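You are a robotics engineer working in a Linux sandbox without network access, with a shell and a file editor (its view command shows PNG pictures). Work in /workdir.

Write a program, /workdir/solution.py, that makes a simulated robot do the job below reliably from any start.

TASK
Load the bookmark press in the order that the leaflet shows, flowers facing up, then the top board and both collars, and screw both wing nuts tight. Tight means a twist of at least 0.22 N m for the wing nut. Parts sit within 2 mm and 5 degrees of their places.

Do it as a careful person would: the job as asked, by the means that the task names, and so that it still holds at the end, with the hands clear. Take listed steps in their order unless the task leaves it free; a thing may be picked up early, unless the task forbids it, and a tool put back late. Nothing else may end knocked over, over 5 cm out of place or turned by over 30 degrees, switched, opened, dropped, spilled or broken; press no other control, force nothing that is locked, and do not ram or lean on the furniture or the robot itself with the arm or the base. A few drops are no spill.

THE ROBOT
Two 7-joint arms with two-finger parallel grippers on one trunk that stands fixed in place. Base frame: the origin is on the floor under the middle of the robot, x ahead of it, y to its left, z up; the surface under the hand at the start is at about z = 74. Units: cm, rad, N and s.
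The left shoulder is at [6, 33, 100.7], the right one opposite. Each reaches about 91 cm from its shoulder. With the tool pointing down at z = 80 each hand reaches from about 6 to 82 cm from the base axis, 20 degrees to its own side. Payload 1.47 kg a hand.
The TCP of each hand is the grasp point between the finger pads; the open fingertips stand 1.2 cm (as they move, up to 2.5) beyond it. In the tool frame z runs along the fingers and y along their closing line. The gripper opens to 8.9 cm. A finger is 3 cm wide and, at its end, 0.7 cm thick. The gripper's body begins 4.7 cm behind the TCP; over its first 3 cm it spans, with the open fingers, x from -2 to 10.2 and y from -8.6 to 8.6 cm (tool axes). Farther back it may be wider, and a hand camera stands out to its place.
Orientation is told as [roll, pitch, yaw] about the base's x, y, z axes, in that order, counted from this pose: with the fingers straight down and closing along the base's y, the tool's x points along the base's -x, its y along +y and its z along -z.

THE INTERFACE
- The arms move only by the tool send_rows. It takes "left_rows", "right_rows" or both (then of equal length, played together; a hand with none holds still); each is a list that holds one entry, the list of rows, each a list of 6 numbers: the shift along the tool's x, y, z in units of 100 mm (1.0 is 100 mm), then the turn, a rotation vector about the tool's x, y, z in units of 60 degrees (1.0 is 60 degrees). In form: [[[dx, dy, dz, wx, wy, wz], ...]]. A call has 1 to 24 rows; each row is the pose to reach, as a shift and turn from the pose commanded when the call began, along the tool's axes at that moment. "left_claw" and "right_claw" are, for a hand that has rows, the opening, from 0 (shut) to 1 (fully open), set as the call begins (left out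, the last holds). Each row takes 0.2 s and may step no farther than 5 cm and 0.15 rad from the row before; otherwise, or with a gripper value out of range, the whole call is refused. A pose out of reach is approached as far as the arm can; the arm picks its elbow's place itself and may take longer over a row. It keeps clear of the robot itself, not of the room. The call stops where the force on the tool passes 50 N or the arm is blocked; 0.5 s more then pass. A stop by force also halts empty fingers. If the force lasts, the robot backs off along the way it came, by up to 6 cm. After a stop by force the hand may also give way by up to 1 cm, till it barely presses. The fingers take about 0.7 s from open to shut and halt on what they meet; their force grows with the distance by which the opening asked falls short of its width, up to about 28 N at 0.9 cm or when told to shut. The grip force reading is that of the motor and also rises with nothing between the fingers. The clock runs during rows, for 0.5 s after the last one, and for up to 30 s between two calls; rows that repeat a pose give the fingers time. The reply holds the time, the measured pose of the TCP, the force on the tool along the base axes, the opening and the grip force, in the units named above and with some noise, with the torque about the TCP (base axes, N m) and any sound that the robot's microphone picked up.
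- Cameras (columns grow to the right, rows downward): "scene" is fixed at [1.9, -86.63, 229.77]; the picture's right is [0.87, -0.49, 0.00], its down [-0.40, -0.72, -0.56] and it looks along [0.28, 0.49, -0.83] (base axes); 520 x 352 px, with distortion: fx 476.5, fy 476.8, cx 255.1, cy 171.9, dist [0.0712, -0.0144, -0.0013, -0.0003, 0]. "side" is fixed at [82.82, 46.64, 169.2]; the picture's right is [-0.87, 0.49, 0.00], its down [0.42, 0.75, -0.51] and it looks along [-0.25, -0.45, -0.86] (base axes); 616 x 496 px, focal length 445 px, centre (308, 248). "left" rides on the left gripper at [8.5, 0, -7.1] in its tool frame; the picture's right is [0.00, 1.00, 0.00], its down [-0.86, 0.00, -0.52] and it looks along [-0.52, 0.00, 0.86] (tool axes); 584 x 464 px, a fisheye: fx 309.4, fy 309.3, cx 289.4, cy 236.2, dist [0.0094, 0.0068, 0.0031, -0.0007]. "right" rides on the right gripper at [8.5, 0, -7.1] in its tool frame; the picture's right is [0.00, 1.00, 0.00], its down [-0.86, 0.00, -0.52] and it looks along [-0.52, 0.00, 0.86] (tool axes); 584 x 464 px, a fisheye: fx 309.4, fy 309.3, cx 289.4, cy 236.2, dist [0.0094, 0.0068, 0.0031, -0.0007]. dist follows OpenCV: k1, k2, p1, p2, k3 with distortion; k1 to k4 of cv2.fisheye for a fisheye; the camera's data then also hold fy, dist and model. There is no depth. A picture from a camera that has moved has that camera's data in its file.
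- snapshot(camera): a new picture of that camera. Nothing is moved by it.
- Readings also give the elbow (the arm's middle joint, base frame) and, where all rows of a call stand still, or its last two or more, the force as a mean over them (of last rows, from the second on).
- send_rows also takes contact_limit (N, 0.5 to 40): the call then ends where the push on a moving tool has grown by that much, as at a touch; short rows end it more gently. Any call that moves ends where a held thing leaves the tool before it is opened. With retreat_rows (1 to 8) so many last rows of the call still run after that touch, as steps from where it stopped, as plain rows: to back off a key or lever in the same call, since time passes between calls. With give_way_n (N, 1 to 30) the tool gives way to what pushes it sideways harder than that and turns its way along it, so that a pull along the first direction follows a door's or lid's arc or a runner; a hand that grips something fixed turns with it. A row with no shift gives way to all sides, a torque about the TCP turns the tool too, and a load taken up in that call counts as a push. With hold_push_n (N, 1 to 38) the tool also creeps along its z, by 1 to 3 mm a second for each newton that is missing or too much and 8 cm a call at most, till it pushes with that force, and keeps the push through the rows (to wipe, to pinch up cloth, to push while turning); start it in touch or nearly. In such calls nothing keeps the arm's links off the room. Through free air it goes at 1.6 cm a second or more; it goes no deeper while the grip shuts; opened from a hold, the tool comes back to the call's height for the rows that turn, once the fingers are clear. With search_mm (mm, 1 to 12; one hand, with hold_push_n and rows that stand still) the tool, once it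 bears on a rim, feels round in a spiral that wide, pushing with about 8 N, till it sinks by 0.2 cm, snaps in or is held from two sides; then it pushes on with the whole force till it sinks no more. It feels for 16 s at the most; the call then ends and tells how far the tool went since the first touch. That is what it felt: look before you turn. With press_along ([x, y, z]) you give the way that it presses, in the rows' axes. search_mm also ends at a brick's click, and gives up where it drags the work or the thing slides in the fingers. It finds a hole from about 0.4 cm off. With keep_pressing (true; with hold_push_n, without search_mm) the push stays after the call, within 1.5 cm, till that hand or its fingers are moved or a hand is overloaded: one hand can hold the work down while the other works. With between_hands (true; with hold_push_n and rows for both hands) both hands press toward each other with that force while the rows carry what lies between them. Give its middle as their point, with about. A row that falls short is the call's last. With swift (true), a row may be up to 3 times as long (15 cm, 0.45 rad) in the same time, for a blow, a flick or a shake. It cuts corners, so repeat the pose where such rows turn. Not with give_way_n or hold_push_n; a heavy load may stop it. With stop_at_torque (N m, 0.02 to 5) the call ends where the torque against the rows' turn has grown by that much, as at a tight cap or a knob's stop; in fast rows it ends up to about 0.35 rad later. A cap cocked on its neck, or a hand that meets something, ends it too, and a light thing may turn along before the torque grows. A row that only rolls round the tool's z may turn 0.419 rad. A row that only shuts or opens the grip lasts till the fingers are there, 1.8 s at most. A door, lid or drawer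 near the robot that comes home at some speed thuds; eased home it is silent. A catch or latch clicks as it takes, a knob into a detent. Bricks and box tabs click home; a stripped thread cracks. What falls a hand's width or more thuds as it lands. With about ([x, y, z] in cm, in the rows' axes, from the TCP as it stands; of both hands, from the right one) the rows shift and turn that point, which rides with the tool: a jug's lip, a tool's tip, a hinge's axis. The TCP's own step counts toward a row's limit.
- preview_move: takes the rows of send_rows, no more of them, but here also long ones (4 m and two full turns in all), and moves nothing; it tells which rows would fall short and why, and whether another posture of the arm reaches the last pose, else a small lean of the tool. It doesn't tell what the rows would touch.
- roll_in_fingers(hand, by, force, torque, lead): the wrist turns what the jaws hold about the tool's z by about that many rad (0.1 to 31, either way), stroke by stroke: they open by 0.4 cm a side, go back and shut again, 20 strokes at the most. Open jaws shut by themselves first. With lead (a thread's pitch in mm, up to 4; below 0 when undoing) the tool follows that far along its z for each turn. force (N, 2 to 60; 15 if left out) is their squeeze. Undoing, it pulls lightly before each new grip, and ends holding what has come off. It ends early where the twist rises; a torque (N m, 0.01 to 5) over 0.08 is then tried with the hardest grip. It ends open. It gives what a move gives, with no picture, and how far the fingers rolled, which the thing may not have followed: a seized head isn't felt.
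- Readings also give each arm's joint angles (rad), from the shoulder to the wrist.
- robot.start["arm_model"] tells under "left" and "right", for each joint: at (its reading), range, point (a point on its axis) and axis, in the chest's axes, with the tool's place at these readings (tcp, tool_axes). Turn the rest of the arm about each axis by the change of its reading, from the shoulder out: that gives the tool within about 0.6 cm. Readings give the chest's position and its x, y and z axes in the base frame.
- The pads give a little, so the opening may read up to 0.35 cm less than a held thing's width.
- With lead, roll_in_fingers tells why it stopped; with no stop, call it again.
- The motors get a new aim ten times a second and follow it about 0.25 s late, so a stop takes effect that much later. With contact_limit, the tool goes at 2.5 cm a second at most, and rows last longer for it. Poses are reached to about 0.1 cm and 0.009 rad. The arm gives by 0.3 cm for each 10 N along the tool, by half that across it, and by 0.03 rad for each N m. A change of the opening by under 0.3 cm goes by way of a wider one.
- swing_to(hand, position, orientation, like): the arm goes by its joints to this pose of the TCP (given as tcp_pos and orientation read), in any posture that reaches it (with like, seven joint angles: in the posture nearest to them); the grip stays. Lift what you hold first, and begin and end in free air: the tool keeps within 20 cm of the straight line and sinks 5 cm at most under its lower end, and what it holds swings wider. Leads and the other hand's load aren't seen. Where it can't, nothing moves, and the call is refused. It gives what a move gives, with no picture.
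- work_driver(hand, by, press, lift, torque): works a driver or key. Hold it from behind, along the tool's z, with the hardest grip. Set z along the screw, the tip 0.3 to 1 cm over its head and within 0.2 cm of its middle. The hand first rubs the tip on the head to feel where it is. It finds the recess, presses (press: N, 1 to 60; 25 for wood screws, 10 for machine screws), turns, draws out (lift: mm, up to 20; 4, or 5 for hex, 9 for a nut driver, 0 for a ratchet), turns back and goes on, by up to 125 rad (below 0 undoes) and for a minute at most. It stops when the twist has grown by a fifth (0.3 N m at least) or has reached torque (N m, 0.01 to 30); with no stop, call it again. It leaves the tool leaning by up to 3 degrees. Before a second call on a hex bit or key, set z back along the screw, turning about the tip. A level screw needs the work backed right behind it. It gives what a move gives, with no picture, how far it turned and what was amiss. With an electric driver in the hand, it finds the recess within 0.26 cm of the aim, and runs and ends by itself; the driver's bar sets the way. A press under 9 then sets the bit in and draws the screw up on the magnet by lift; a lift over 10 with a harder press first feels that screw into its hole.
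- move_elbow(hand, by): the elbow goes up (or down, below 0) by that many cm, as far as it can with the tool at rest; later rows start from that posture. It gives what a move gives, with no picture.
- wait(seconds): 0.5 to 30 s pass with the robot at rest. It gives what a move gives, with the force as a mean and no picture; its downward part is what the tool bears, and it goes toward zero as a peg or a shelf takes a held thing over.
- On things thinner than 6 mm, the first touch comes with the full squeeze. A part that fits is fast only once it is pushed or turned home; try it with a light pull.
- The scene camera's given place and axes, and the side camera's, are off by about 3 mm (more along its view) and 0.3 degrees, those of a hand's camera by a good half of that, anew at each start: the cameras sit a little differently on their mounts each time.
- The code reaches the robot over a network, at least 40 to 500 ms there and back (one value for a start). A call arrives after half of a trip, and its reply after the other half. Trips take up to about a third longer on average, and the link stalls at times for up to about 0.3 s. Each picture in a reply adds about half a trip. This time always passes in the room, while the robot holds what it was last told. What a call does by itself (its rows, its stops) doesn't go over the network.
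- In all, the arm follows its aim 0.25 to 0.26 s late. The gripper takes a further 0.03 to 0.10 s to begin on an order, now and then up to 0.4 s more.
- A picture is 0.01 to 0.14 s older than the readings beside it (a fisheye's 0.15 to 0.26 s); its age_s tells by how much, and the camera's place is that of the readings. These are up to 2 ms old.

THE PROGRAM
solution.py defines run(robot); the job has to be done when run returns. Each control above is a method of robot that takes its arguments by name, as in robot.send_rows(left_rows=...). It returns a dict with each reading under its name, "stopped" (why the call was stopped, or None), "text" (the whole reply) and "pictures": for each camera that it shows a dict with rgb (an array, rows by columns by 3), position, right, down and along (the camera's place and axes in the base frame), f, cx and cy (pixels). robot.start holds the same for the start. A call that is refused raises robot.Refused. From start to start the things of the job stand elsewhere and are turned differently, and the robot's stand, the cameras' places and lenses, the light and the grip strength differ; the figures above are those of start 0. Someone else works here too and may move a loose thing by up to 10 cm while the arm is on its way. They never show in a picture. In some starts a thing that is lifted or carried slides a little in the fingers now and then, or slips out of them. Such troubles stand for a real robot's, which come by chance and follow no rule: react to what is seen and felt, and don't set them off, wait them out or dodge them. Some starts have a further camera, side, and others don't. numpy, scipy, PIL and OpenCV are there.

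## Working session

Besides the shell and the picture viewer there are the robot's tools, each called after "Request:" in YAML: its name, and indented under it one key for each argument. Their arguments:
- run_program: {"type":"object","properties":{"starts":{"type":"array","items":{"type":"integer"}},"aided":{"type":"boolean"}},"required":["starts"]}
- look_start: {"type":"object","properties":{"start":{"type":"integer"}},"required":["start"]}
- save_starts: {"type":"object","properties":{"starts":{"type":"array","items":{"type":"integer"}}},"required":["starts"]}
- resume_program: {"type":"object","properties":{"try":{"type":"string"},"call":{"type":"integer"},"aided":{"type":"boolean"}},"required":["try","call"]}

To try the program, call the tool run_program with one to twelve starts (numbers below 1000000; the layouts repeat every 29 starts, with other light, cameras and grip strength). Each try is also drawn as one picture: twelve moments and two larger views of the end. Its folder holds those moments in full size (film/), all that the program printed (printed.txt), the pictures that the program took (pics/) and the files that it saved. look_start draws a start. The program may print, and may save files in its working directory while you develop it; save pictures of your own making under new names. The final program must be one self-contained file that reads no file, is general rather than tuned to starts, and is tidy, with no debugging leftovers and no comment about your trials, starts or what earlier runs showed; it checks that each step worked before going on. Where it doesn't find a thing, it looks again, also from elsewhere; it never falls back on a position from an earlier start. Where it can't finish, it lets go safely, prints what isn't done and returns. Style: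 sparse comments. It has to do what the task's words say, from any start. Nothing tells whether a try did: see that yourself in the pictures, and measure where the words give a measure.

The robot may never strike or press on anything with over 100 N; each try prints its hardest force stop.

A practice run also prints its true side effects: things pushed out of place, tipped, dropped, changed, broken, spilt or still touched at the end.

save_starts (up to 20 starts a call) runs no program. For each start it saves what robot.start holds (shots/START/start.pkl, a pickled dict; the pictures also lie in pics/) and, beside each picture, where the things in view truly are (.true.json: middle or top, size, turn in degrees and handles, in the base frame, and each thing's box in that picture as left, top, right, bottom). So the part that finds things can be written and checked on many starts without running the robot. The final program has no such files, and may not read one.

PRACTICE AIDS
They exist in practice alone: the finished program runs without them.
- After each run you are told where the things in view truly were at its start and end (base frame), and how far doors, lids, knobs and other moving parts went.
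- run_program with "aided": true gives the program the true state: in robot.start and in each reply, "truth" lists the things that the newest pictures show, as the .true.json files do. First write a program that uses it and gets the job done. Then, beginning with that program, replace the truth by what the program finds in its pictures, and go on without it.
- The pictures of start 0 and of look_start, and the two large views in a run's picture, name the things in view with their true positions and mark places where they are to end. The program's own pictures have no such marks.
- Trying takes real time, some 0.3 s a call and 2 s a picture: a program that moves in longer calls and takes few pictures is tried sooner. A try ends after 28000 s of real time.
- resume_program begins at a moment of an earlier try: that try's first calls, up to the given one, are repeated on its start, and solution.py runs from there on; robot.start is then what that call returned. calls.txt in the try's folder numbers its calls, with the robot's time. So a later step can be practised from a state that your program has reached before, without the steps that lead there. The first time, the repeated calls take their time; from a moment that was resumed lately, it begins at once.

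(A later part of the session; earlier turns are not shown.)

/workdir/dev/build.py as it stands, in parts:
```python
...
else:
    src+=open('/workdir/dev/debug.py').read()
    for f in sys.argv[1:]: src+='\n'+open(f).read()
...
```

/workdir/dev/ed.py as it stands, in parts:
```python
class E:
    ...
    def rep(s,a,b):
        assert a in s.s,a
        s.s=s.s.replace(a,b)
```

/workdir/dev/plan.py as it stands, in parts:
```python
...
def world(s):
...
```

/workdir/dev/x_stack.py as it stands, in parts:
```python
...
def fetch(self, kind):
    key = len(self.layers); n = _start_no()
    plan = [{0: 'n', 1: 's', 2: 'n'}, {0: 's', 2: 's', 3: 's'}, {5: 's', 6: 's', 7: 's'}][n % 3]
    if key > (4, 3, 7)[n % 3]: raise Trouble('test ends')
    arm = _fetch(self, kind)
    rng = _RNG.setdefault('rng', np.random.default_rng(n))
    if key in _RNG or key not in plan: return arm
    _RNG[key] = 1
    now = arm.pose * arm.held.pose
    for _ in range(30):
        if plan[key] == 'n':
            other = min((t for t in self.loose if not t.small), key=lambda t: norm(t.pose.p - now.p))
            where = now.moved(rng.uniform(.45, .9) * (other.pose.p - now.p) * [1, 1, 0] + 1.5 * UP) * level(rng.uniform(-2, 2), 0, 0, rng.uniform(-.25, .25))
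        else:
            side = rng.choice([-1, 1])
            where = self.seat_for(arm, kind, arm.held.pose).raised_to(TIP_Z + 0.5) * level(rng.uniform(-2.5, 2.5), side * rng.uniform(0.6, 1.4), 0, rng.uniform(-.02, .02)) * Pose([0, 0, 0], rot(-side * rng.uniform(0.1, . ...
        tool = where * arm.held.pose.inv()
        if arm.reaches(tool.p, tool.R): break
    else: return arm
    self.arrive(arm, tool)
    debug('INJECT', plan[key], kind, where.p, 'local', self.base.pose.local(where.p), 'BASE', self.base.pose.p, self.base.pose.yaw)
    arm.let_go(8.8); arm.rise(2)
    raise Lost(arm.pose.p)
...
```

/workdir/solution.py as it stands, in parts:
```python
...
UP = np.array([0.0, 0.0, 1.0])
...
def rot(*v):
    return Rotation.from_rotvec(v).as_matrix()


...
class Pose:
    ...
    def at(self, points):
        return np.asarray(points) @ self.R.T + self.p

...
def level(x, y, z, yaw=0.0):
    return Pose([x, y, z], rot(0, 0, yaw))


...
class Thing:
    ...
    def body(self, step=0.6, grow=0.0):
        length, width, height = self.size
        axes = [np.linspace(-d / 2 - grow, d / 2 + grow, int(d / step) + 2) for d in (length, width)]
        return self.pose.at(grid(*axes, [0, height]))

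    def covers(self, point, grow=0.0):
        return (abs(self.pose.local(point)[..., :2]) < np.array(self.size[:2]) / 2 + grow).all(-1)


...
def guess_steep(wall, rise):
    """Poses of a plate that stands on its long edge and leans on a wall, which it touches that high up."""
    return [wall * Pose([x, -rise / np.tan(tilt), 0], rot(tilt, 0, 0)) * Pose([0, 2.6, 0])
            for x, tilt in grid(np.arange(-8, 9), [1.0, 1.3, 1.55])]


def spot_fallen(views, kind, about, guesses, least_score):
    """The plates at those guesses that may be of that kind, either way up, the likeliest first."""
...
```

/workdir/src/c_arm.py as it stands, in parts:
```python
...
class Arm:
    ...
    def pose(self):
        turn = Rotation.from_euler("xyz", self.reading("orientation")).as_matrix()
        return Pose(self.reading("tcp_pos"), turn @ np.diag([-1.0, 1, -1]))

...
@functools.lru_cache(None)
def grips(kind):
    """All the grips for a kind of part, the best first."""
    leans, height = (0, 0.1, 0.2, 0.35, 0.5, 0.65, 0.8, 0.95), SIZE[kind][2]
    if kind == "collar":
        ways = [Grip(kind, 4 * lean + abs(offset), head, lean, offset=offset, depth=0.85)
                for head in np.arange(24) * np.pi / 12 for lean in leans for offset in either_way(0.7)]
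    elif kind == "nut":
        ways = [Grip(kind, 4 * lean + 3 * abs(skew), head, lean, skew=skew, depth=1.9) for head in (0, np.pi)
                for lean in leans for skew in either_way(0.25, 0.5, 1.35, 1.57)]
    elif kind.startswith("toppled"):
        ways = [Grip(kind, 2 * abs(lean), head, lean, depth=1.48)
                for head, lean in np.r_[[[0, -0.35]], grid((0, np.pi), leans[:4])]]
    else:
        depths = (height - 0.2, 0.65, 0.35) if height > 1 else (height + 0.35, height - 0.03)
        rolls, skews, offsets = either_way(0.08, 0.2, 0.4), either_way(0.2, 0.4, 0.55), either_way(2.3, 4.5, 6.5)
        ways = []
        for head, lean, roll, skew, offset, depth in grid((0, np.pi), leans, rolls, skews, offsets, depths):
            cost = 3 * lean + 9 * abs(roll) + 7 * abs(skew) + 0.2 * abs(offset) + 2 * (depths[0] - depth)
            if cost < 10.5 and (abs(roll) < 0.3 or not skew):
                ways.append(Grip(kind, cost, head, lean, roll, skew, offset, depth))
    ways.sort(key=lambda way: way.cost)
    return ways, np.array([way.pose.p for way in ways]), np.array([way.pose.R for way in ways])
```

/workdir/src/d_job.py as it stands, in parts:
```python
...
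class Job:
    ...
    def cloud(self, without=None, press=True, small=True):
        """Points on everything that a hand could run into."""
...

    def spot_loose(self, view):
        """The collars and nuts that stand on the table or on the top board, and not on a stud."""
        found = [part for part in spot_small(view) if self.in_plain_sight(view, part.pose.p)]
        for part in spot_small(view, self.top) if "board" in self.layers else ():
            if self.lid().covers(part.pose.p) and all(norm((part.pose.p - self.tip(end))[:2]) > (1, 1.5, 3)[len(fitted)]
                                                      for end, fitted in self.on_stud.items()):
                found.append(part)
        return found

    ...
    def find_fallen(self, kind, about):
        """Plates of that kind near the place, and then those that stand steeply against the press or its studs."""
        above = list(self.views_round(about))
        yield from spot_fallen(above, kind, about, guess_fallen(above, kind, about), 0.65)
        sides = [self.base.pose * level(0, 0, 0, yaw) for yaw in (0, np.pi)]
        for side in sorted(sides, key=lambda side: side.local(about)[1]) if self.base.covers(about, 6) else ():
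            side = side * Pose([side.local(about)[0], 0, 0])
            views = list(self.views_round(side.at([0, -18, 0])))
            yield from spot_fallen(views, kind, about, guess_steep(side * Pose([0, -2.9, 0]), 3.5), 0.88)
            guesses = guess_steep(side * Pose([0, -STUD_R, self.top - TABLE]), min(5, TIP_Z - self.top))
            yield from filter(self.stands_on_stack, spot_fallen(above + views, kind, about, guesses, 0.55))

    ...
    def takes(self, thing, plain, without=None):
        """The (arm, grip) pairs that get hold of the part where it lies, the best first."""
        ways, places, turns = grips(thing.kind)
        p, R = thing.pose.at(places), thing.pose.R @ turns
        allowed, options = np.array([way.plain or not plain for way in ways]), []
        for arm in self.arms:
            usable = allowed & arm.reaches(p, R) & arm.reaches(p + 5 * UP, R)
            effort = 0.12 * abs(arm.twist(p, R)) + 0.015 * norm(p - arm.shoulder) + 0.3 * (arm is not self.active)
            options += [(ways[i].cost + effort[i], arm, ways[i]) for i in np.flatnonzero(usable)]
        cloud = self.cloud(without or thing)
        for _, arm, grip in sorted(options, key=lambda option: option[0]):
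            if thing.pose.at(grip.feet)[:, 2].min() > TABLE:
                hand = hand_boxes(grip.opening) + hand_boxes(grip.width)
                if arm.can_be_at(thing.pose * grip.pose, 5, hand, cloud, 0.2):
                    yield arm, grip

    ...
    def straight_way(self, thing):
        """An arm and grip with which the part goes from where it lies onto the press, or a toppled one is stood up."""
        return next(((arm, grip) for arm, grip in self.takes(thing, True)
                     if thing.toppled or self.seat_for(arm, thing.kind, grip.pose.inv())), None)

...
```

View /workdir/view/a.png

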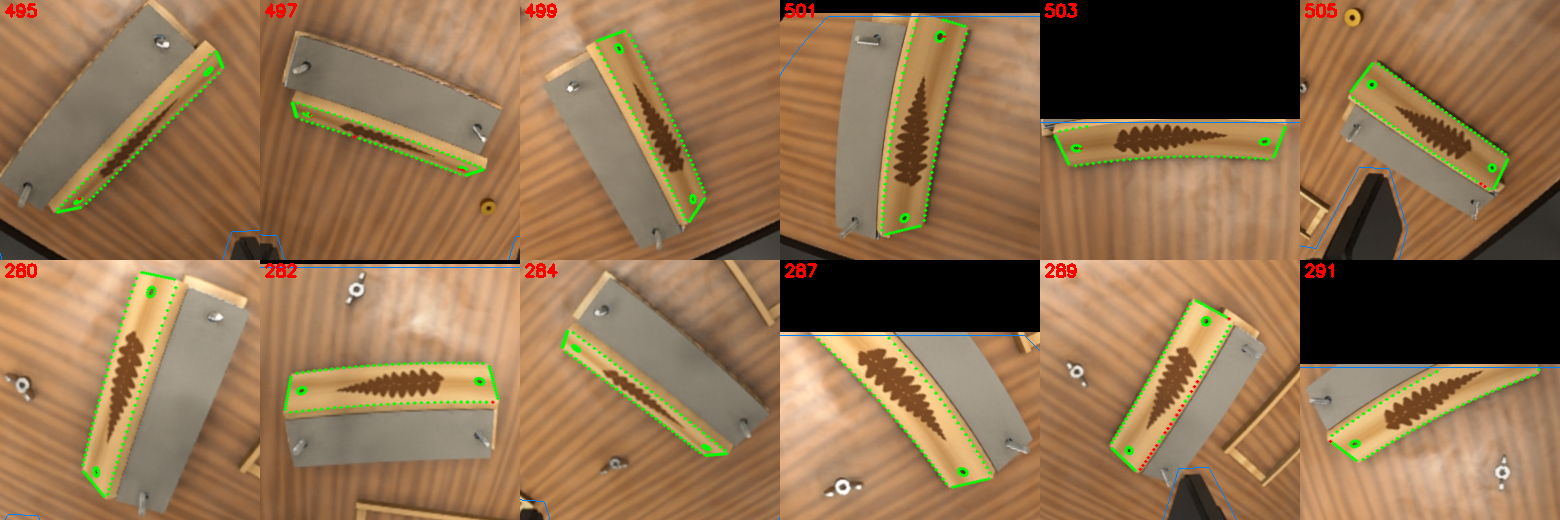

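```bash
cd /workdir && cp solution.py dev/final_v12a.py && python - <<'E'
import sys; sys.path.insert(0,'/workdir/dev')
from ed import E
with E('src/d_job.py') as e:
    e.rep('''            yield from spot_fallen(views, kind, about, guess_steep(side * Pose([0, -2.9, 0]), 3.5), 0.88)
''','''            for some in (views, above + views):
                yield from spot_fallen(some, kind, about, guess_steep(side * Pose([0, -2.9, 0]), 3.5), 0.88)
''')
    e.rep('''    def spot_loose(self, view):''','''    def lies_on_plate(self, thing):
        plates = [t for t in self.loose if not t.small and t.pose.tilt < 0.1 and t.pose.p[2] < thing.pose.p[2] - 0.15]
        return any(thing.covers(plate.body()).any() for plate in plates)

    def spot_loose(self, view):''')
    e.rep('''        ways, places, turns = grips(thing.kind)
''','''        piled = self.lies_on_plate(thing)
        ways, places, turns = grips(thing.kind, piled)
''')
    e.rep('''        cloud = self.cloud(without or thing)
''','''        cloud = self.cloud(without or thing) - 0.17 * piled * UP  # the fingertips may skim the plate beneath
''')
with E('src/c_arm.py') as e:
    e.rep('''def grips(kind):
    """All the grips for a kind of part, the best first."""''','''def grips(kind, piled):
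    """All the grips for a kind of part, which may be piled on another, the best first."""''')
    e.rep("(height + 0.35, height - 0.03)","(height + 0.35, height - (0.15 if piled else 0.03))")
with E('dev/x_stack.py') as e:
    e.rep("[{0: 'n', 1: 's', 2: 'n'}","[{0: 'n', 1: 'n', 2: 'n'}")
    e.rep("(4, 3, 7)","(3, 3, 7)")
    e.rep("rng.uniform(.45, .9)","rng.uniform(.7, 1.0)")
    e.rep("rng.uniform(-.25, .25)","rng.uniform(-.12, .12)")
E
python dev/build.py dev/x_stack.py; awk 'length>120 && !/DBG/' src/*.py; cat > dev/t.py <<'E'
import sys,time; sys.path.insert(0,'/workdir/dev')
from plan import *
job=world(531%29)
f=min([t for t in job.loose if t.kind=='felt'],key=lambda t:t.pose.p[1]); c=min([t for t in job.loose if t.kind=='card'],key=lambda t:t.pose.p[1])
for dz in (-.12,-.08,-.04,0,.05):
  for dy,roll in ((1,0),(1,0.04),(1,-.04),(.3,0),(2,0.04)):
    f.pose=c.pose*level(2,dy,.4+dz,.05)*Pose([0,0,0],rot(roll,0,0)); w=job.straight_way(f) or next(job.takes(f,False),None)
    print(dz,dy,roll,job.lies_on_plate(f),w and (round(w[1].cost,2),w[1].plain,(f.pose.at(w[1].feet)[:8,2]-75.6).round(2)[[1,2]]))
E
python dev/t.py
```

```text
2089 lines
-0.12 1 0 True (np.float64(1.3), np.True_, array([0.03, 0.03]))
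-0.12 1 0.04 True (np.float64(2.5), np.False_, array([-0.07,  0.13]))
-0.12 1 -0.04 True (np.float64(1.0), np.True_, array([-0.07,  0.13]))
-0.12 0.3 0 True (np.float64(1.3), np.True_, array([0.03, 0.03]))
-0.12 2 0.04 True (np.float64(2.5), np.False_, array([-0.07,  0.13]))
-0.08 1 0 True (np.float64(1.0), np.True_, array([0.07, 0.07]))
-0.08 1 0.04 True (np.float64(2.32), False, array([-0.23, -0.03]))
-0.08 1 -0.04 True (np.float64(1.0), np.True_, array([-0.03,  0.17]))
-0.08 0.3 0 True (np.float64(1.0), np.True_, array([0.07, 0.07]))
-0.08 2 0.04 True (np.float64(2.06), np.True_, array([-0.03,  0.17]))
-0.04 1 0 True (np.float64(1.0), np.True_, array([0.11, 0.11]))
-0.04 1 0.04 True (np.float64(1.6), np.True_, array([0.21, 0.01]))
-0.04 1 -0.04 True (np.float64(1.0), np.True_, array([0.01, 0.21]))
-0.04 0.3 0 True (np.float64(1.0), np.True_, array([0.11, 0.11]))
-0.04 2 0.04 True (np.float64(1.6), np.True_, array([0.21, 0.01]))
0 1 0 True (np.float64(1.0), np.True_, array([0.15, 0.15]))
0 1 0.04 True (np.float64(1.3), np.True_, array([0.25, 0.05]))
0 1 -0.04 True (np.float64(1.0), np.True_, array([0.05, 0.25]))
0 0.3 0 True (np.float64(1.0), np.True_, array([0.15, 0.15]))
0 2 0.04 True (np.float64(1.3), np.True_, array([0.05, 0.25]))
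0.05 1 0 True (np.float64(1.0), np.True_, array([0.2, 0.2]))
0.05 1 0.04 True (np.float64(1.0), np.True_, array([0.3, 0.1]))
0.05 1 -0.04 True (np.float64(1.0), np.True_, array([0.1, 0.3]))
0.05 0.3 0 True (np.float64(1.0), np.True_, array([0.2, 0.2]))
0.05 2 0.04 True (np.float64(1.0), np.True_, array([0.3, 0.1]))
```

Request:
run_program:
  starts: [530,536,531,540,522,525,528,534,537,513]

```text
start 530: the program ran to its end; ended at 574 s after 250 calls; force stops 0; side effects: none; picture: runs/041_start530/film.png
truly, at the start (base frame, cm): press base middle [35.6, -5.5, 77.6], turned 178.0 degrees; felt pad middle [63.9, 21.7, 75.4], turned -95.0 degrees; pink blotter middle [50.4, -37.3, 75.3], turned -86.0 degrees; corrugated card middle [47.5, 23.0, 75.4], turned -95.0 degrees; white blotter middle [55.7, 22.3, 75.3], turned -95.0 degrees; corrugated card middle [58.6, -36.8, 75.4], turned -86.0 degrees; blue blotter middle [42.3, -37.8, 75.3], turned -86.0 degrees; felt pad middle [66.8, -36.3, 75.4], turned -86.0 degrees; top board middle [72.1, 21.0, 75.8], turned -95.0 degrees; brass collar middle [60.5, -9.3, 74.5], turned -161.0 degrees; brass collar middle [50.1, -14.5, 74.5], turned -33.0 degrees; wing nut middle [68.4, -1.3, 75.0], turned 23.0 degrees; wing nut middle [54.9, -1.3, 75.0], turned 141.0 degrees; layer rest middle [54.5, -37.0, 74.6], turned -86.0 degrees; layer rest middle [59.8, 22.0, 74.6], turned -95.0 degrees
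truly, at the end (base frame, cm): press base middle [35.6, -5.5, 77.6], turned 178.0 degrees; felt pad middle [35.6, -5.5, 78.0], turned -2.0 degrees; pink blotter middle [35.7, -5.5, 76.2], turned -2.0 degrees; corrugated card middle [35.7, -5.7, 77.2], turned -2.0 degrees; white blotter middle [35.6, -5.5, 76.9], turned -2.0 degrees; corrugated card middle [35.7, -5.4, 76.6], turned -2.0 degrees; blue blotter middle [35.5, -5.5, 77.6], turned -2.0 degrees; felt pad middle [35.6, -5.6, 75.8], turned -2.0 degrees; top board middle [35.6, -5.5, 78.8], turned -2.0 degrees; brass collar middle [60.5, -9.3, 74.5], turned -161.0 degrees; brass collar middle [50.1, -14.5, 74.5], turned -33.0 degrees; wing nut middle [68.4, -1.3, 75.0], turned 23.0 degrees; wing nut middle [58.4, -1.5, 75.0], turned 107.0 degrees; layer rest middle [54.5, -37.0, 74.6], turned -86.0 degrees
Not done: collar, collar, nut, nut (test ends)

start 536: the program ran to its end; ended at 777 s after 373 calls; force stops 0; side effects: none; picture: runs/041_start536/film.png
truly, at the start (base frame, cm): press base middle [46.8, -13.2, 77.6], turned 9.0 degrees; felt pad middle [65.0, 22.9, 75.4], turned -86.0 degrees; pink blotter middle [55.6, -30.4, 75.3], turned -93.0 degrees; corrugated card middle [48.7, 21.7, 75.4], turned -86.0 degrees; white blotter middle [56.8, 22.3, 75.3], turned -86.0 degrees; corrugated card middle [63.8, -30.9, 75.4], turned -93.0 degrees; blue blotter middle [47.4, -30.0, 75.3], turned -93.0 degrees; felt pad middle [72.0, -31.3, 75.4], turned -93.0 degrees; top board middle [86.5, 26.4, 74.9], turned 177.0 degrees; brass collar middle [57.3, 8.8, 74.5], turned 47.0 degrees; brass collar middle [58.8, -5.6, 74.5], turned -87.0 degrees; wing nut middle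 [70.3, 0.9, 75.0], turned 31.0 degrees; wing nut middle [41.9, 0.7, 75.0], turned 69.0 degrees; layer rest middle [60.9, 22.6, 74.6], turned -86.0 degrees; layer rest middle [59.7, -30.7, 74.6], turned -93.0 degrees
truly, at the end (base frame, cm): press base middle [46.8, -13.3, 77.6], turned 9.0 degrees; felt pad middle [46.8, -13.4, 78.0], turned 9.0 degrees; pink blotter middle [46.7, -13.3, 76.2], turned -171.0 degrees; corrugated card middle [46.6, -13.2, 77.2], turned 9.0 degrees; white blotter middle [46.6, -13.2, 76.9], turned 9.0 degrees; corrugated card middle [46.8, -13.3, 76.6], turned -171.0 degrees; blue blotter middle [46.7, -13.3, 77.6], turned -171.0 degrees; felt pad middle [46.7, -13.3, 75.8], turned -171.0 degrees; top board middle [46.6, -13.3, 78.8], turned -171.0 degrees; brass collar middle [57.3, 8.8, 74.5], turned 47.0 degrees; brass collar middle [66.9, -4.3, 74.5], turned -103.0 degrees; wing nut middle [70.3, 0.9, 75.0], turned 31.0 degrees; wing nut middle [41.9, 0.7, 75.0], turned 69.0 degrees
Not done: collar, collar, nut, nut (test ends)

start 531: the program ran to its end; ended at 446 s after 221 calls; force stops 0; side effects: none; picture: runs/041_start531/film.png
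truly, at the start (base frame, cm): press base middle [62.6, 9.0, 77.6], turned 116.0 degrees; felt pad middle [56.8, 36.3, 75.4], turned -92.0 degrees; pink blotter middle [56.8, -25.8, 75.3], turned -81.0 degrees; corrugated card middle [40.4, 36.9, 75.4], turned -92.0 degrees; white blotter middle [48.6, 36.6, 75.3], turned -92.0 degrees; corrugated card middle [64.9, -24.5, 75.4], turned -81.0 degrees; blue blotter middle [48.7, -27.1, 75.3], turned -81.0 degrees; felt pad middle [73.0, -23.2, 75.4], turned -81.0 degrees; top board middle [76.1, 44.4, 74.6], turned 72.0 degrees; brass collar middle [47.6, 17.1, 74.5], turned -13.0 degrees; brass collar middle [45.9, -7.9, 74.5], turned 139.0 degrees; wing nut middle [73.8, -1.5, 75.0], turned -108.0 degrees; wing nut middle [83.6, -21.8, 75.0], turned -96.0 degrees; layer rest middle [52.7, 36.4, 74.6], turned -92.0 degrees; layer rest middle [60.9, -25.1, 74.6], turned -81.0 degrees
truly, at the end (base frame, cm): press base middle [62.5, 9.0, 77.6], turned 117.0 degrees; felt pad middle [56.8, 36.3, 75.4], turned -92.0 degrees; pink blotter middle [62.5, 9.1, 76.2], turned 116.0 degrees; corrugated card middle [40.4, 36.9, 75.4], turned -92.0 degrees; white blotter middle [62.6, 9.1, 76.9], turned 117.0 degrees; corrugated card middle [62.5, 8.9, 76.6], turned 117.0 degrees; blue blotter middle [48.8, -27.1, 75.3], turned -81.0 degrees; felt pad middle [62.4, 9.0, 75.8], turned -63.0 degrees; top board middle [76.1, 44.4, 74.6], turned 72.0 degrees; brass collar middle [47.6, 17.1, 74.5], turned -13.0 degrees; brass collar middle [45.9, -7.9, 74.5], turned 139.0 degrees; wing nut middle [73.8, -1.5, 75.0], turned -108.0 degrees; wing nut middle [83.6, -21.8, 75.0], turned -96.0 degrees; layer rest middle [52.7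, 36.4, 74.6], turned -92.0 degrees
Not done: card, blue, felt, board, collar, collar, nut, nut (test ends)

start 540: the program ran to its end; ended at 543 s after 267 calls; force stops 0; side effects: none; picture: runs/041_start540/film.png
truly, at the start (base frame, cm): press base middle [50.0, -0.5, 77.6], turned 10.0 degrees; felt pad middle [61.2, 27.8, 75.4], turned -80.0 degrees; pink blotter middle [46.4, -30.7, 75.3], turned -81.0 degrees; corrugated card middle [45.0, 25.0, 75.4], turned -80.0 degrees; white blotter middle [53.1, 26.4, 75.3], turned -80.0 degrees; corrugated card middle [54.5, -29.4, 75.4], turned -81.0 degrees; blue blotter middle [38.3, -31.9, 75.3], turned -81.0 degrees; felt pad middle [62.6, -28.2, 75.4], turned -81.0 degrees; top board middle [82.0, 36.0, 74.9], turned 38.0 degrees; brass collar middle [72.1, 12.4, 74.5], turned -137.0 degrees; brass collar middle [69.0, -3.2, 74.5], turned 36.0 degrees; wing nut middle [53.4, 11.1, 75.0], turned -23.0 degrees; wing nut middle [70.8, -13.5, 75.0], turned 122.0 degrees; layer rest middle [50.4, -30.0, 74.6], turned -81.0 degrees; layer rest middle [57.1, 27.1, 74.6], turned -80.0 degrees
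truly, at the end (base frame, cm): press base middle [50.0, -0.4, 77.6], turned 9.0 degrees; felt pad middle [61.2, 27.8, 75.4], turned -80.0 degrees; pink blotter middle [50.1, -0.6, 76.2], turned -171.0 degrees; corrugated card middle [45.0, 25.0, 75.4], turned -80.0 degrees; white blotter middle [49.9, -0.3, 76.9], turned 9.0 degrees; corrugated card middle [50.0, -0.3, 76.6], turned 9.0 degrees; blue blotter middle [39.1, -31.5, 75.3], turned -84.0 degrees; felt pad middle [50.0, -0.4, 75.8], turned -171.0 degrees; top board middle [82.0, 36.0, 74.9], turned 38.0 degrees; brass collar middle [72.1, 12.4, 74.5], turned -137.0 degrees; brass collar middle [69.0, -3.2, 74.5], turned 36.0 degrees; wing nut middle [53.4, 11.1, 75.0], turned -23.0 degrees; wing nut middle [70.8, -13.5, 75.0], turned 122.0 degrees; layer rest middle [50.6, -30.0, 74.6], turned -81.0 degrees; layer rest middle [57.1, 27.1, 74.6], turned -80.0 degrees
Not done: card, blue, felt, board, collar, collar, nut, nut (test ends)

start 522: the program ran to its end; ended at 410 s after 205 calls; force stops 0; side effects: none; picture: runs/041_start522/film.png
truly, at the start (base frame, cm): press base middle [45.9, 0.6, 77.6], turned -161.0 degrees; felt pad middle [66.6, 26.7, 75.4], turned -99.0 degrees; pink blotter middle [51.1, -30.3, 75.3], turned -81.0 degrees; corrugated card middle [50.4, 29.4, 75.4], turned -99.0 degrees; white blotter middle [58.5, 28.1, 75.3], turned -99.0 degrees; corrugated card middle [59.2, -29.0, 75.4], turned -81.0 degrees; blue blotter middle [43.0, -31.6, 75.3], turned -81.0 degrees; felt pad middle [67.3, -27.6, 75.4], turned -81.0 degrees; top board middle [74.7, 25.4, 75.8], turned -99.0 degrees; brass collar middle [88.3, 27.1, 74.5], turned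 -155.0 degrees; brass collar middle [60.9, -2.5, 74.5], turned 4.0 degrees; wing nut middle [77.2, 3.5, 75.0], turned 58.0 degrees; wing nut middle [71.4, 8.8, 75.0], turned -34.0 degrees; layer rest middle [62.5, 27.4, 74.6], turned -99.0 degrees; layer rest middle [55.1, -29.6, 74.6], turned -81.0 degrees
truly, at the end (base frame, cm): press base middle [45.9, 0.6, 77.6], turned -161.0 degrees; felt pad middle [66.6, 26.7, 75.4], turned -99.0 degrees; pink blotter middle [45.9, 0.6, 76.2], turned -162.0 degrees; corrugated card middle [50.4, 29.4, 75.4], turned -99.0 degrees; white blotter middle [45.8, 0.6, 76.9], turned -161.0 degrees; corrugated card middle [45.8, 0.6, 76.6], turned 18.0 degrees; blue blotter middle [44.0, -31.5, 75.3], turned -80.0 degrees; felt pad middle [45.8, 0.7, 75.8], turned 19.0 degrees; top board middle [74.7, 25.4, 75.8], turned -99.0 degrees; brass collar middle [88.3, 27.1, 74.5], turned -155.0 degrees; brass collar middle [60.9, -2.5, 74.5], turned 4.0 degrees; wing nut middle [77.2, 3.5, 75.0], turned 58.0 degrees; wing nut middle [71.4, 8.8, 75.0], turned -34.0 degrees; layer rest middle [55.2, -29.6, 74.6], turned -81.0 degrees
Not done: card, blue, felt, board, collar, collar, nut, nut (test ends)

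start 525: the program ran to its end; ended at 421 s after 190 calls; force stops 0; side effects: none; picture: runs/041_start525/film.png
truly, at the start (base frame, cm): press base middle [37.5, 16.4, 77.6], turned 162.0 degrees; felt pad middle [55.2, 38.7, 75.4], turned -111.0 degrees; pink blotter middle [48.1, -10.5, 75.3], turned -80.0 degrees; corrugated card middle [39.8, 44.6, 75.4], turned -111.0 degrees; white blotter middle [47.5, 41.7, 75.3], turned -111.0 degrees; corrugated card middle [56.2, -9.2, 75.4], turned -80.0 degrees; blue blotter middle [40.1, -11.9, 75.3], turned -80.0 degrees; felt pad middle [64.3, -7.8, 75.4], turned -80.0 degrees; top board middle [62.8, 35.8, 75.8], turned -111.0 degrees; brass collar middle [65.1, 13.4, 74.5], turned 87.0 degrees; brass collar middle [62.1, 9.3, 74.5], turned -58.0 degrees; wing nut middle [70.1, 10.8, 75.0], turned 47.0 degrees; wing nut middle [72.4, -5.4, 75.0], turned 82.0 degrees; layer rest middle [51.3, 40.2, 74.6], turned -111.0 degrees; layer rest middle [52.2, -9.8, 74.6], turned -80.0 degrees
truly, at the end (base frame, cm): press base middle [37.5, 16.4, 77.6], turned 162.0 degrees; felt pad middle [55.2, 38.7, 75.4], turned -111.0 degrees; pink blotter middle [37.5, 16.4, 76.2], turned 162.0 degrees; corrugated card middle [39.8, 44.6, 75.4], turned -111.0 degrees; white blotter middle [37.4, 16.4, 76.9], turned 162.0 degrees; corrugated card middle [37.4, 16.4, 76.6], turned 162.0 degrees; blue blotter middle [39.6, -12.0, 75.3], turned -81.0 degrees; felt pad middle [37.4, 16.5, 75.8], turned 162.0 degrees; top board middle [62.8, 35.8, 75.8], turned -111.0 degrees; brass collar middle [65.1, 13.4, 74.5], turned 87.0 degrees; brass collar middle [62.1, 9.3, 74.5], turned -58.0 degrees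; wing nut middle [70.1, 10.8, 75.0], turned 47.0 degrees; wing nut middle [72.4, -5.4, 75.0], turned 82.0 degrees; layer rest middle [51.3, 40.2, 74.6], turned -111.0 degrees
Not done: card, blue, felt, board, collar, collar, nut, nut (test ends)

start 528: the program ran to its end; ended at 529 s after 279 calls; force stops 0; side effects: none; picture: runs/041_start528/film.png
truly, at the start (base frame, cm): press base middle [37.9, 9.0, 77.6], turned 33.0 degrees; felt pad middle [55.6, 37.1, 75.4], turned -72.0 degrees; pink blotter middle [54.5, -24.8, 75.3], turned -76.0 degrees; corrugated card middle [40.0, 31.9, 75.4], turned -72.0 degrees; white blotter middle [47.8, 34.5, 75.3], turned -72.0 degrees; corrugated card middle [62.5, -22.8, 75.4], turned -76.0 degrees; blue blotter middle [46.6, -26.8, 75.3], turned -76.0 degrees; felt pad middle [70.4, -20.9, 75.4], turned -76.0 degrees; top board middle [81.9, 42.8, 74.6], turned -76.0 degrees; brass collar middle [66.0, 19.6, 74.5], turned -19.0 degrees; brass collar middle [69.9, 2.9, 74.5], turned 56.0 degrees; wing nut middle [66.0, 7.9, 75.0], turned 40.0 degrees; wing nut middle [71.6, -3.5, 75.0], turned 148.0 degrees; layer rest middle [51.7, 35.8, 74.6], turned -72.0 degrees; layer rest middle [58.5, -23.8, 74.6], turned -76.0 degrees
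truly, at the end (base frame, cm): press base middle [37.9, 9.0, 77.6], turned 33.0 degrees; felt pad middle [55.6, 37.1, 75.4], turned -72.0 degrees; pink blotter middle [37.8, 9.0, 76.2], turned 33.0 degrees; corrugated card middle [40.0, 31.9, 75.4], turned -72.0 degrees; white blotter middle [37.8, 8.9, 76.9], turned 33.0 degrees; corrugated card middle [37.9, 9.0, 76.6], turned 33.0 degrees; blue blotter middle [46.3, -26.8, 75.3], turned -77.0 degrees; felt pad middle [38.0, 8.9, 75.8], turned 33.0 degrees; top board middle [81.9, 42.8, 74.6], turned -76.0 degrees; brass collar middle [66.0, 19.6, 74.5], turned -19.0 degrees; brass collar middle [69.9, 2.9, 74.5], turned 56.0 degrees; wing nut middle [66.0, 7.9, 75.0], turned 40.0 degrees; wing nut middle [71.6, -3.5, 75.0], turned 148.0 degrees; layer rest middle [51.7, 35.8, 74.6], turned -72.0 degrees
Not done: card, blue, felt, board, collar, collar, nut, nut (test ends)

start 534: the program ran to its end; ended at 598 s after 259 calls; force stops 0; side effects: none; picture: runs/041_start534/film.png
truly, at the start (base frame, cm): press base middle [53.4, -1.4, 77.6], turned 96.0 degrees; felt pad middle [60.1, 26.4, 75.4], turned -102.0 degrees; pink blotter middle [50.9, -32.4, 75.3], turned -110.0 degrees; corrugated card middle [44.1, 30.0, 75.4], turned -102.0 degrees; white blotter middle [52.1, 28.2, 75.3], turned -102.0 degrees; corrugated card middle [58.6, -35.2, 75.4], turned -110.0 degrees; blue blotter middle [43.2, -29.6, 75.3], turned -110.0 degrees; felt pad middle [66.3, -38.0, 75.4], turned -110.0 degrees; top board middle [84.5, 31.1, 74.6], turned 124.0 degrees; brass collar middle [84.5, -31.0, 74.5], turned 29.0 degrees; brass collar middle [71.0, -19.0, 74.5], turned 69.0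 degrees; wing nut middle [62.9, -3.4, 75.0], turned -20.0 degrees; wing nut middle [43.9, 1.7, 75.0], turned 135.0 degrees; layer rest middle [56.1, 27.3, 74.6], turned -102.0 degrees; layer rest middle [54.8, -33.8, 74.6], turned -110.0 degrees
truly, at the end (base frame, cm): press base middle [53.4, -1.4, 77.6], turned 96.0 degrees; felt pad middle [60.1, 26.4, 75.4], turned -102.0 degrees; pink blotter middle [53.5, -1.4, 76.2], turned -85.0 degrees; corrugated card middle [44.1, 30.0, 75.4], turned -102.0 degrees; white blotter middle [53.4, -1.4, 76.9], turned 96.0 degrees; corrugated card middle [53.4, -1.5, 76.6], turned -85.0 degrees; blue blotter middle [43.2, -29.6, 75.3], turned -110.0 degrees; felt pad middle [53.4, -1.5, 75.8], turned -85.0 degrees; top board middle [84.5, 31.1, 74.6], turned 124.0 degrees; brass collar middle [84.5, -31.0, 74.5], turned 29.0 degrees; brass collar middle [71.0, -19.0, 74.5], turned 69.0 degrees; wing nut middle [62.9, -3.4, 75.0], turned -20.0 degrees; wing nut middle [43.9, 1.7, 75.0], turned 135.0 degrees; layer rest middle [54.8, -33.8, 74.6], turned -110.0 degrees; layer rest middle [56.1, 27.3, 74.6], turned -102.0 degrees
Not done: card, blue, felt, board, collar, collar, nut, nut (test ends)

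start 537: the program ran to its end; ended at 705 s after 344 calls; force stops 0; side effects: none; picture: runs/041_start537/film.png
truly, at the start (base frame, cm): press base middle [38.3, -4.0, 77.6], turned -177.0 degrees; felt pad middle [61.3, 23.3, 75.4], turned -105.0 degrees; pink blotter middle [52.2, -33.9, 75.3], turned -91.0 degrees; corrugated card middle [45.4, 27.5, 75.4], turned -105.0 degrees; white blotter middle [53.4, 25.4, 75.3], turned -105.0 degrees; corrugated card middle [60.4, -34.0, 75.4], turned -91.0 degrees; blue blotter middle [44.0, -33.7, 75.3], turned -91.0 degrees; felt pad middle [68.6, -34.2, 75.4], turned -91.0 degrees; top board middle [69.2, 21.2, 75.8], turned -105.0 degrees; brass collar middle [55.8, -2.7, 74.5], turned -76.0 degrees; brass collar middle [70.9, -16.2, 74.5], turned -137.0 degrees; wing nut middle [48.9, 7.2, 75.0], turned 60.0 degrees; wing nut middle [63.0, -8.1, 75.0], turned 124.0 degrees; layer rest middle [56.3, -33.9, 74.6], turned -91.0 degrees; layer rest middle [57.3, 24.3, 74.6], turned -105.0 degrees
truly, at the end (base frame, cm): press base middle [38.3, -4.0, 77.6], turned -177.0 degrees; felt pad middle [61.3, 23.3, 75.4], turned -105.0 degrees; pink blotter middle [38.3, -4.0, 76.2], turned -177.0 degrees; corrugated card middle [45.4, 27.5, 75.4], turned -105.0 degrees; white blotter middle [38.3, -4.1, 76.9], turned -177.0 degrees; corrugated card middle [38.4, -4.1, 76.6], turned 3.0 degrees; blue blotter middle [53.7, -17.8, 75.3], turned -93.0 degrees; felt pad middle [38.2, -4.0, 75.8], turned -177.0 degrees; top board middle [69.2, 21.2, 75.8], turned -105.0 degrees; brass collar middle [55.8, -2.7, 74.5], turned -76.0 degrees; brass collar middle [71.7, -12.8, 74.5], turned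 -115.0 degrees; wing nut middle [48.9, 7.2, 75.0], turned 60.0 degrees; wing nut middle [63.0, -8.1, 75.0], turned 124.0 degrees
Not done: card, blue, felt, board, collar, collar, nut, nut (test ends)

start 513: the program ran to its end; ended at 548 s after 273 calls; force stops 0; side effects: none; picture: runs/041_start513/film.png
truly, at the start (base frame, cm): press base middle [55.1, -4.6, 77.6], turned -91.0 degrees; felt pad middle [63.6, 25.2, 75.4], turned -81.0 degrees; pink blotter middle [47.2, -34.1, 75.3], turned -102.0 degrees; corrugated card middle [47.4, 22.7, 75.4], turned -81.0 degrees; white blotter middle [55.5, 23.9, 75.3], turned -81.0 degrees; corrugated card middle [55.2, -35.9, 75.4], turned -102.0 degrees; blue blotter middle [39.2, -32.4, 75.3], turned -102.0 degrees; felt pad middle [63.2, -37.6, 75.4], turned -102.0 degrees; top board middle [75.3, 30.0, 75.8], turned -86.0 degrees; brass collar middle [65.0, 3.0, 74.5], turned -159.0 degrees; brass collar middle [62.5, 7.1, 74.5], turned 79.0 degrees; wing nut middle [47.7, 2.8, 75.0], turned -114.0 degrees; wing nut middle [74.9, 11.8, 75.0], turned 99.0 degrees; layer rest middle [59.6, 24.5, 74.6], turned -81.0 degrees; layer rest middle [51.2, -35.0, 74.6], turned -102.0 degrees
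truly, at the end (base frame, cm): press base middle [55.1, -4.6, 77.6], turned -91.0 degrees; felt pad middle [63.6, 25.2, 75.4], turned -81.0 degrees; pink blotter middle [55.0, -4.6, 76.2], turned -91.0 degrees; corrugated card middle [47.4, 22.7, 75.4], turned -81.0 degrees; white blotter middle [55.0, -4.6, 76.9], turned -91.0 degrees; corrugated card middle [55.2, -4.6, 76.6], turned -91.0 degrees; blue blotter middle [39.2, -32.4, 75.3], turned -102.0 degrees; felt pad middle [55.1, -4.7, 75.8], turned 89.0 degrees; top board middle [75.3, 30.0, 75.8], turned -86.0 degrees; brass collar middle [65.0, 3.0, 74.5], turned -159.0 degrees; brass collar middle [62.5, 7.1, 74.5], turned 79.0 degrees; wing nut middle [47.7, 2.8, 75.0], turned -114.0 degrees; wing nut middle [74.9, 11.8, 75.0], turned 99.0 degrees; layer rest middle [51.2, -35.0, 74.6], turned -102.0 degrees
Not done: card, blue, felt, board, collar, collar, nut, nut (test ends)
```

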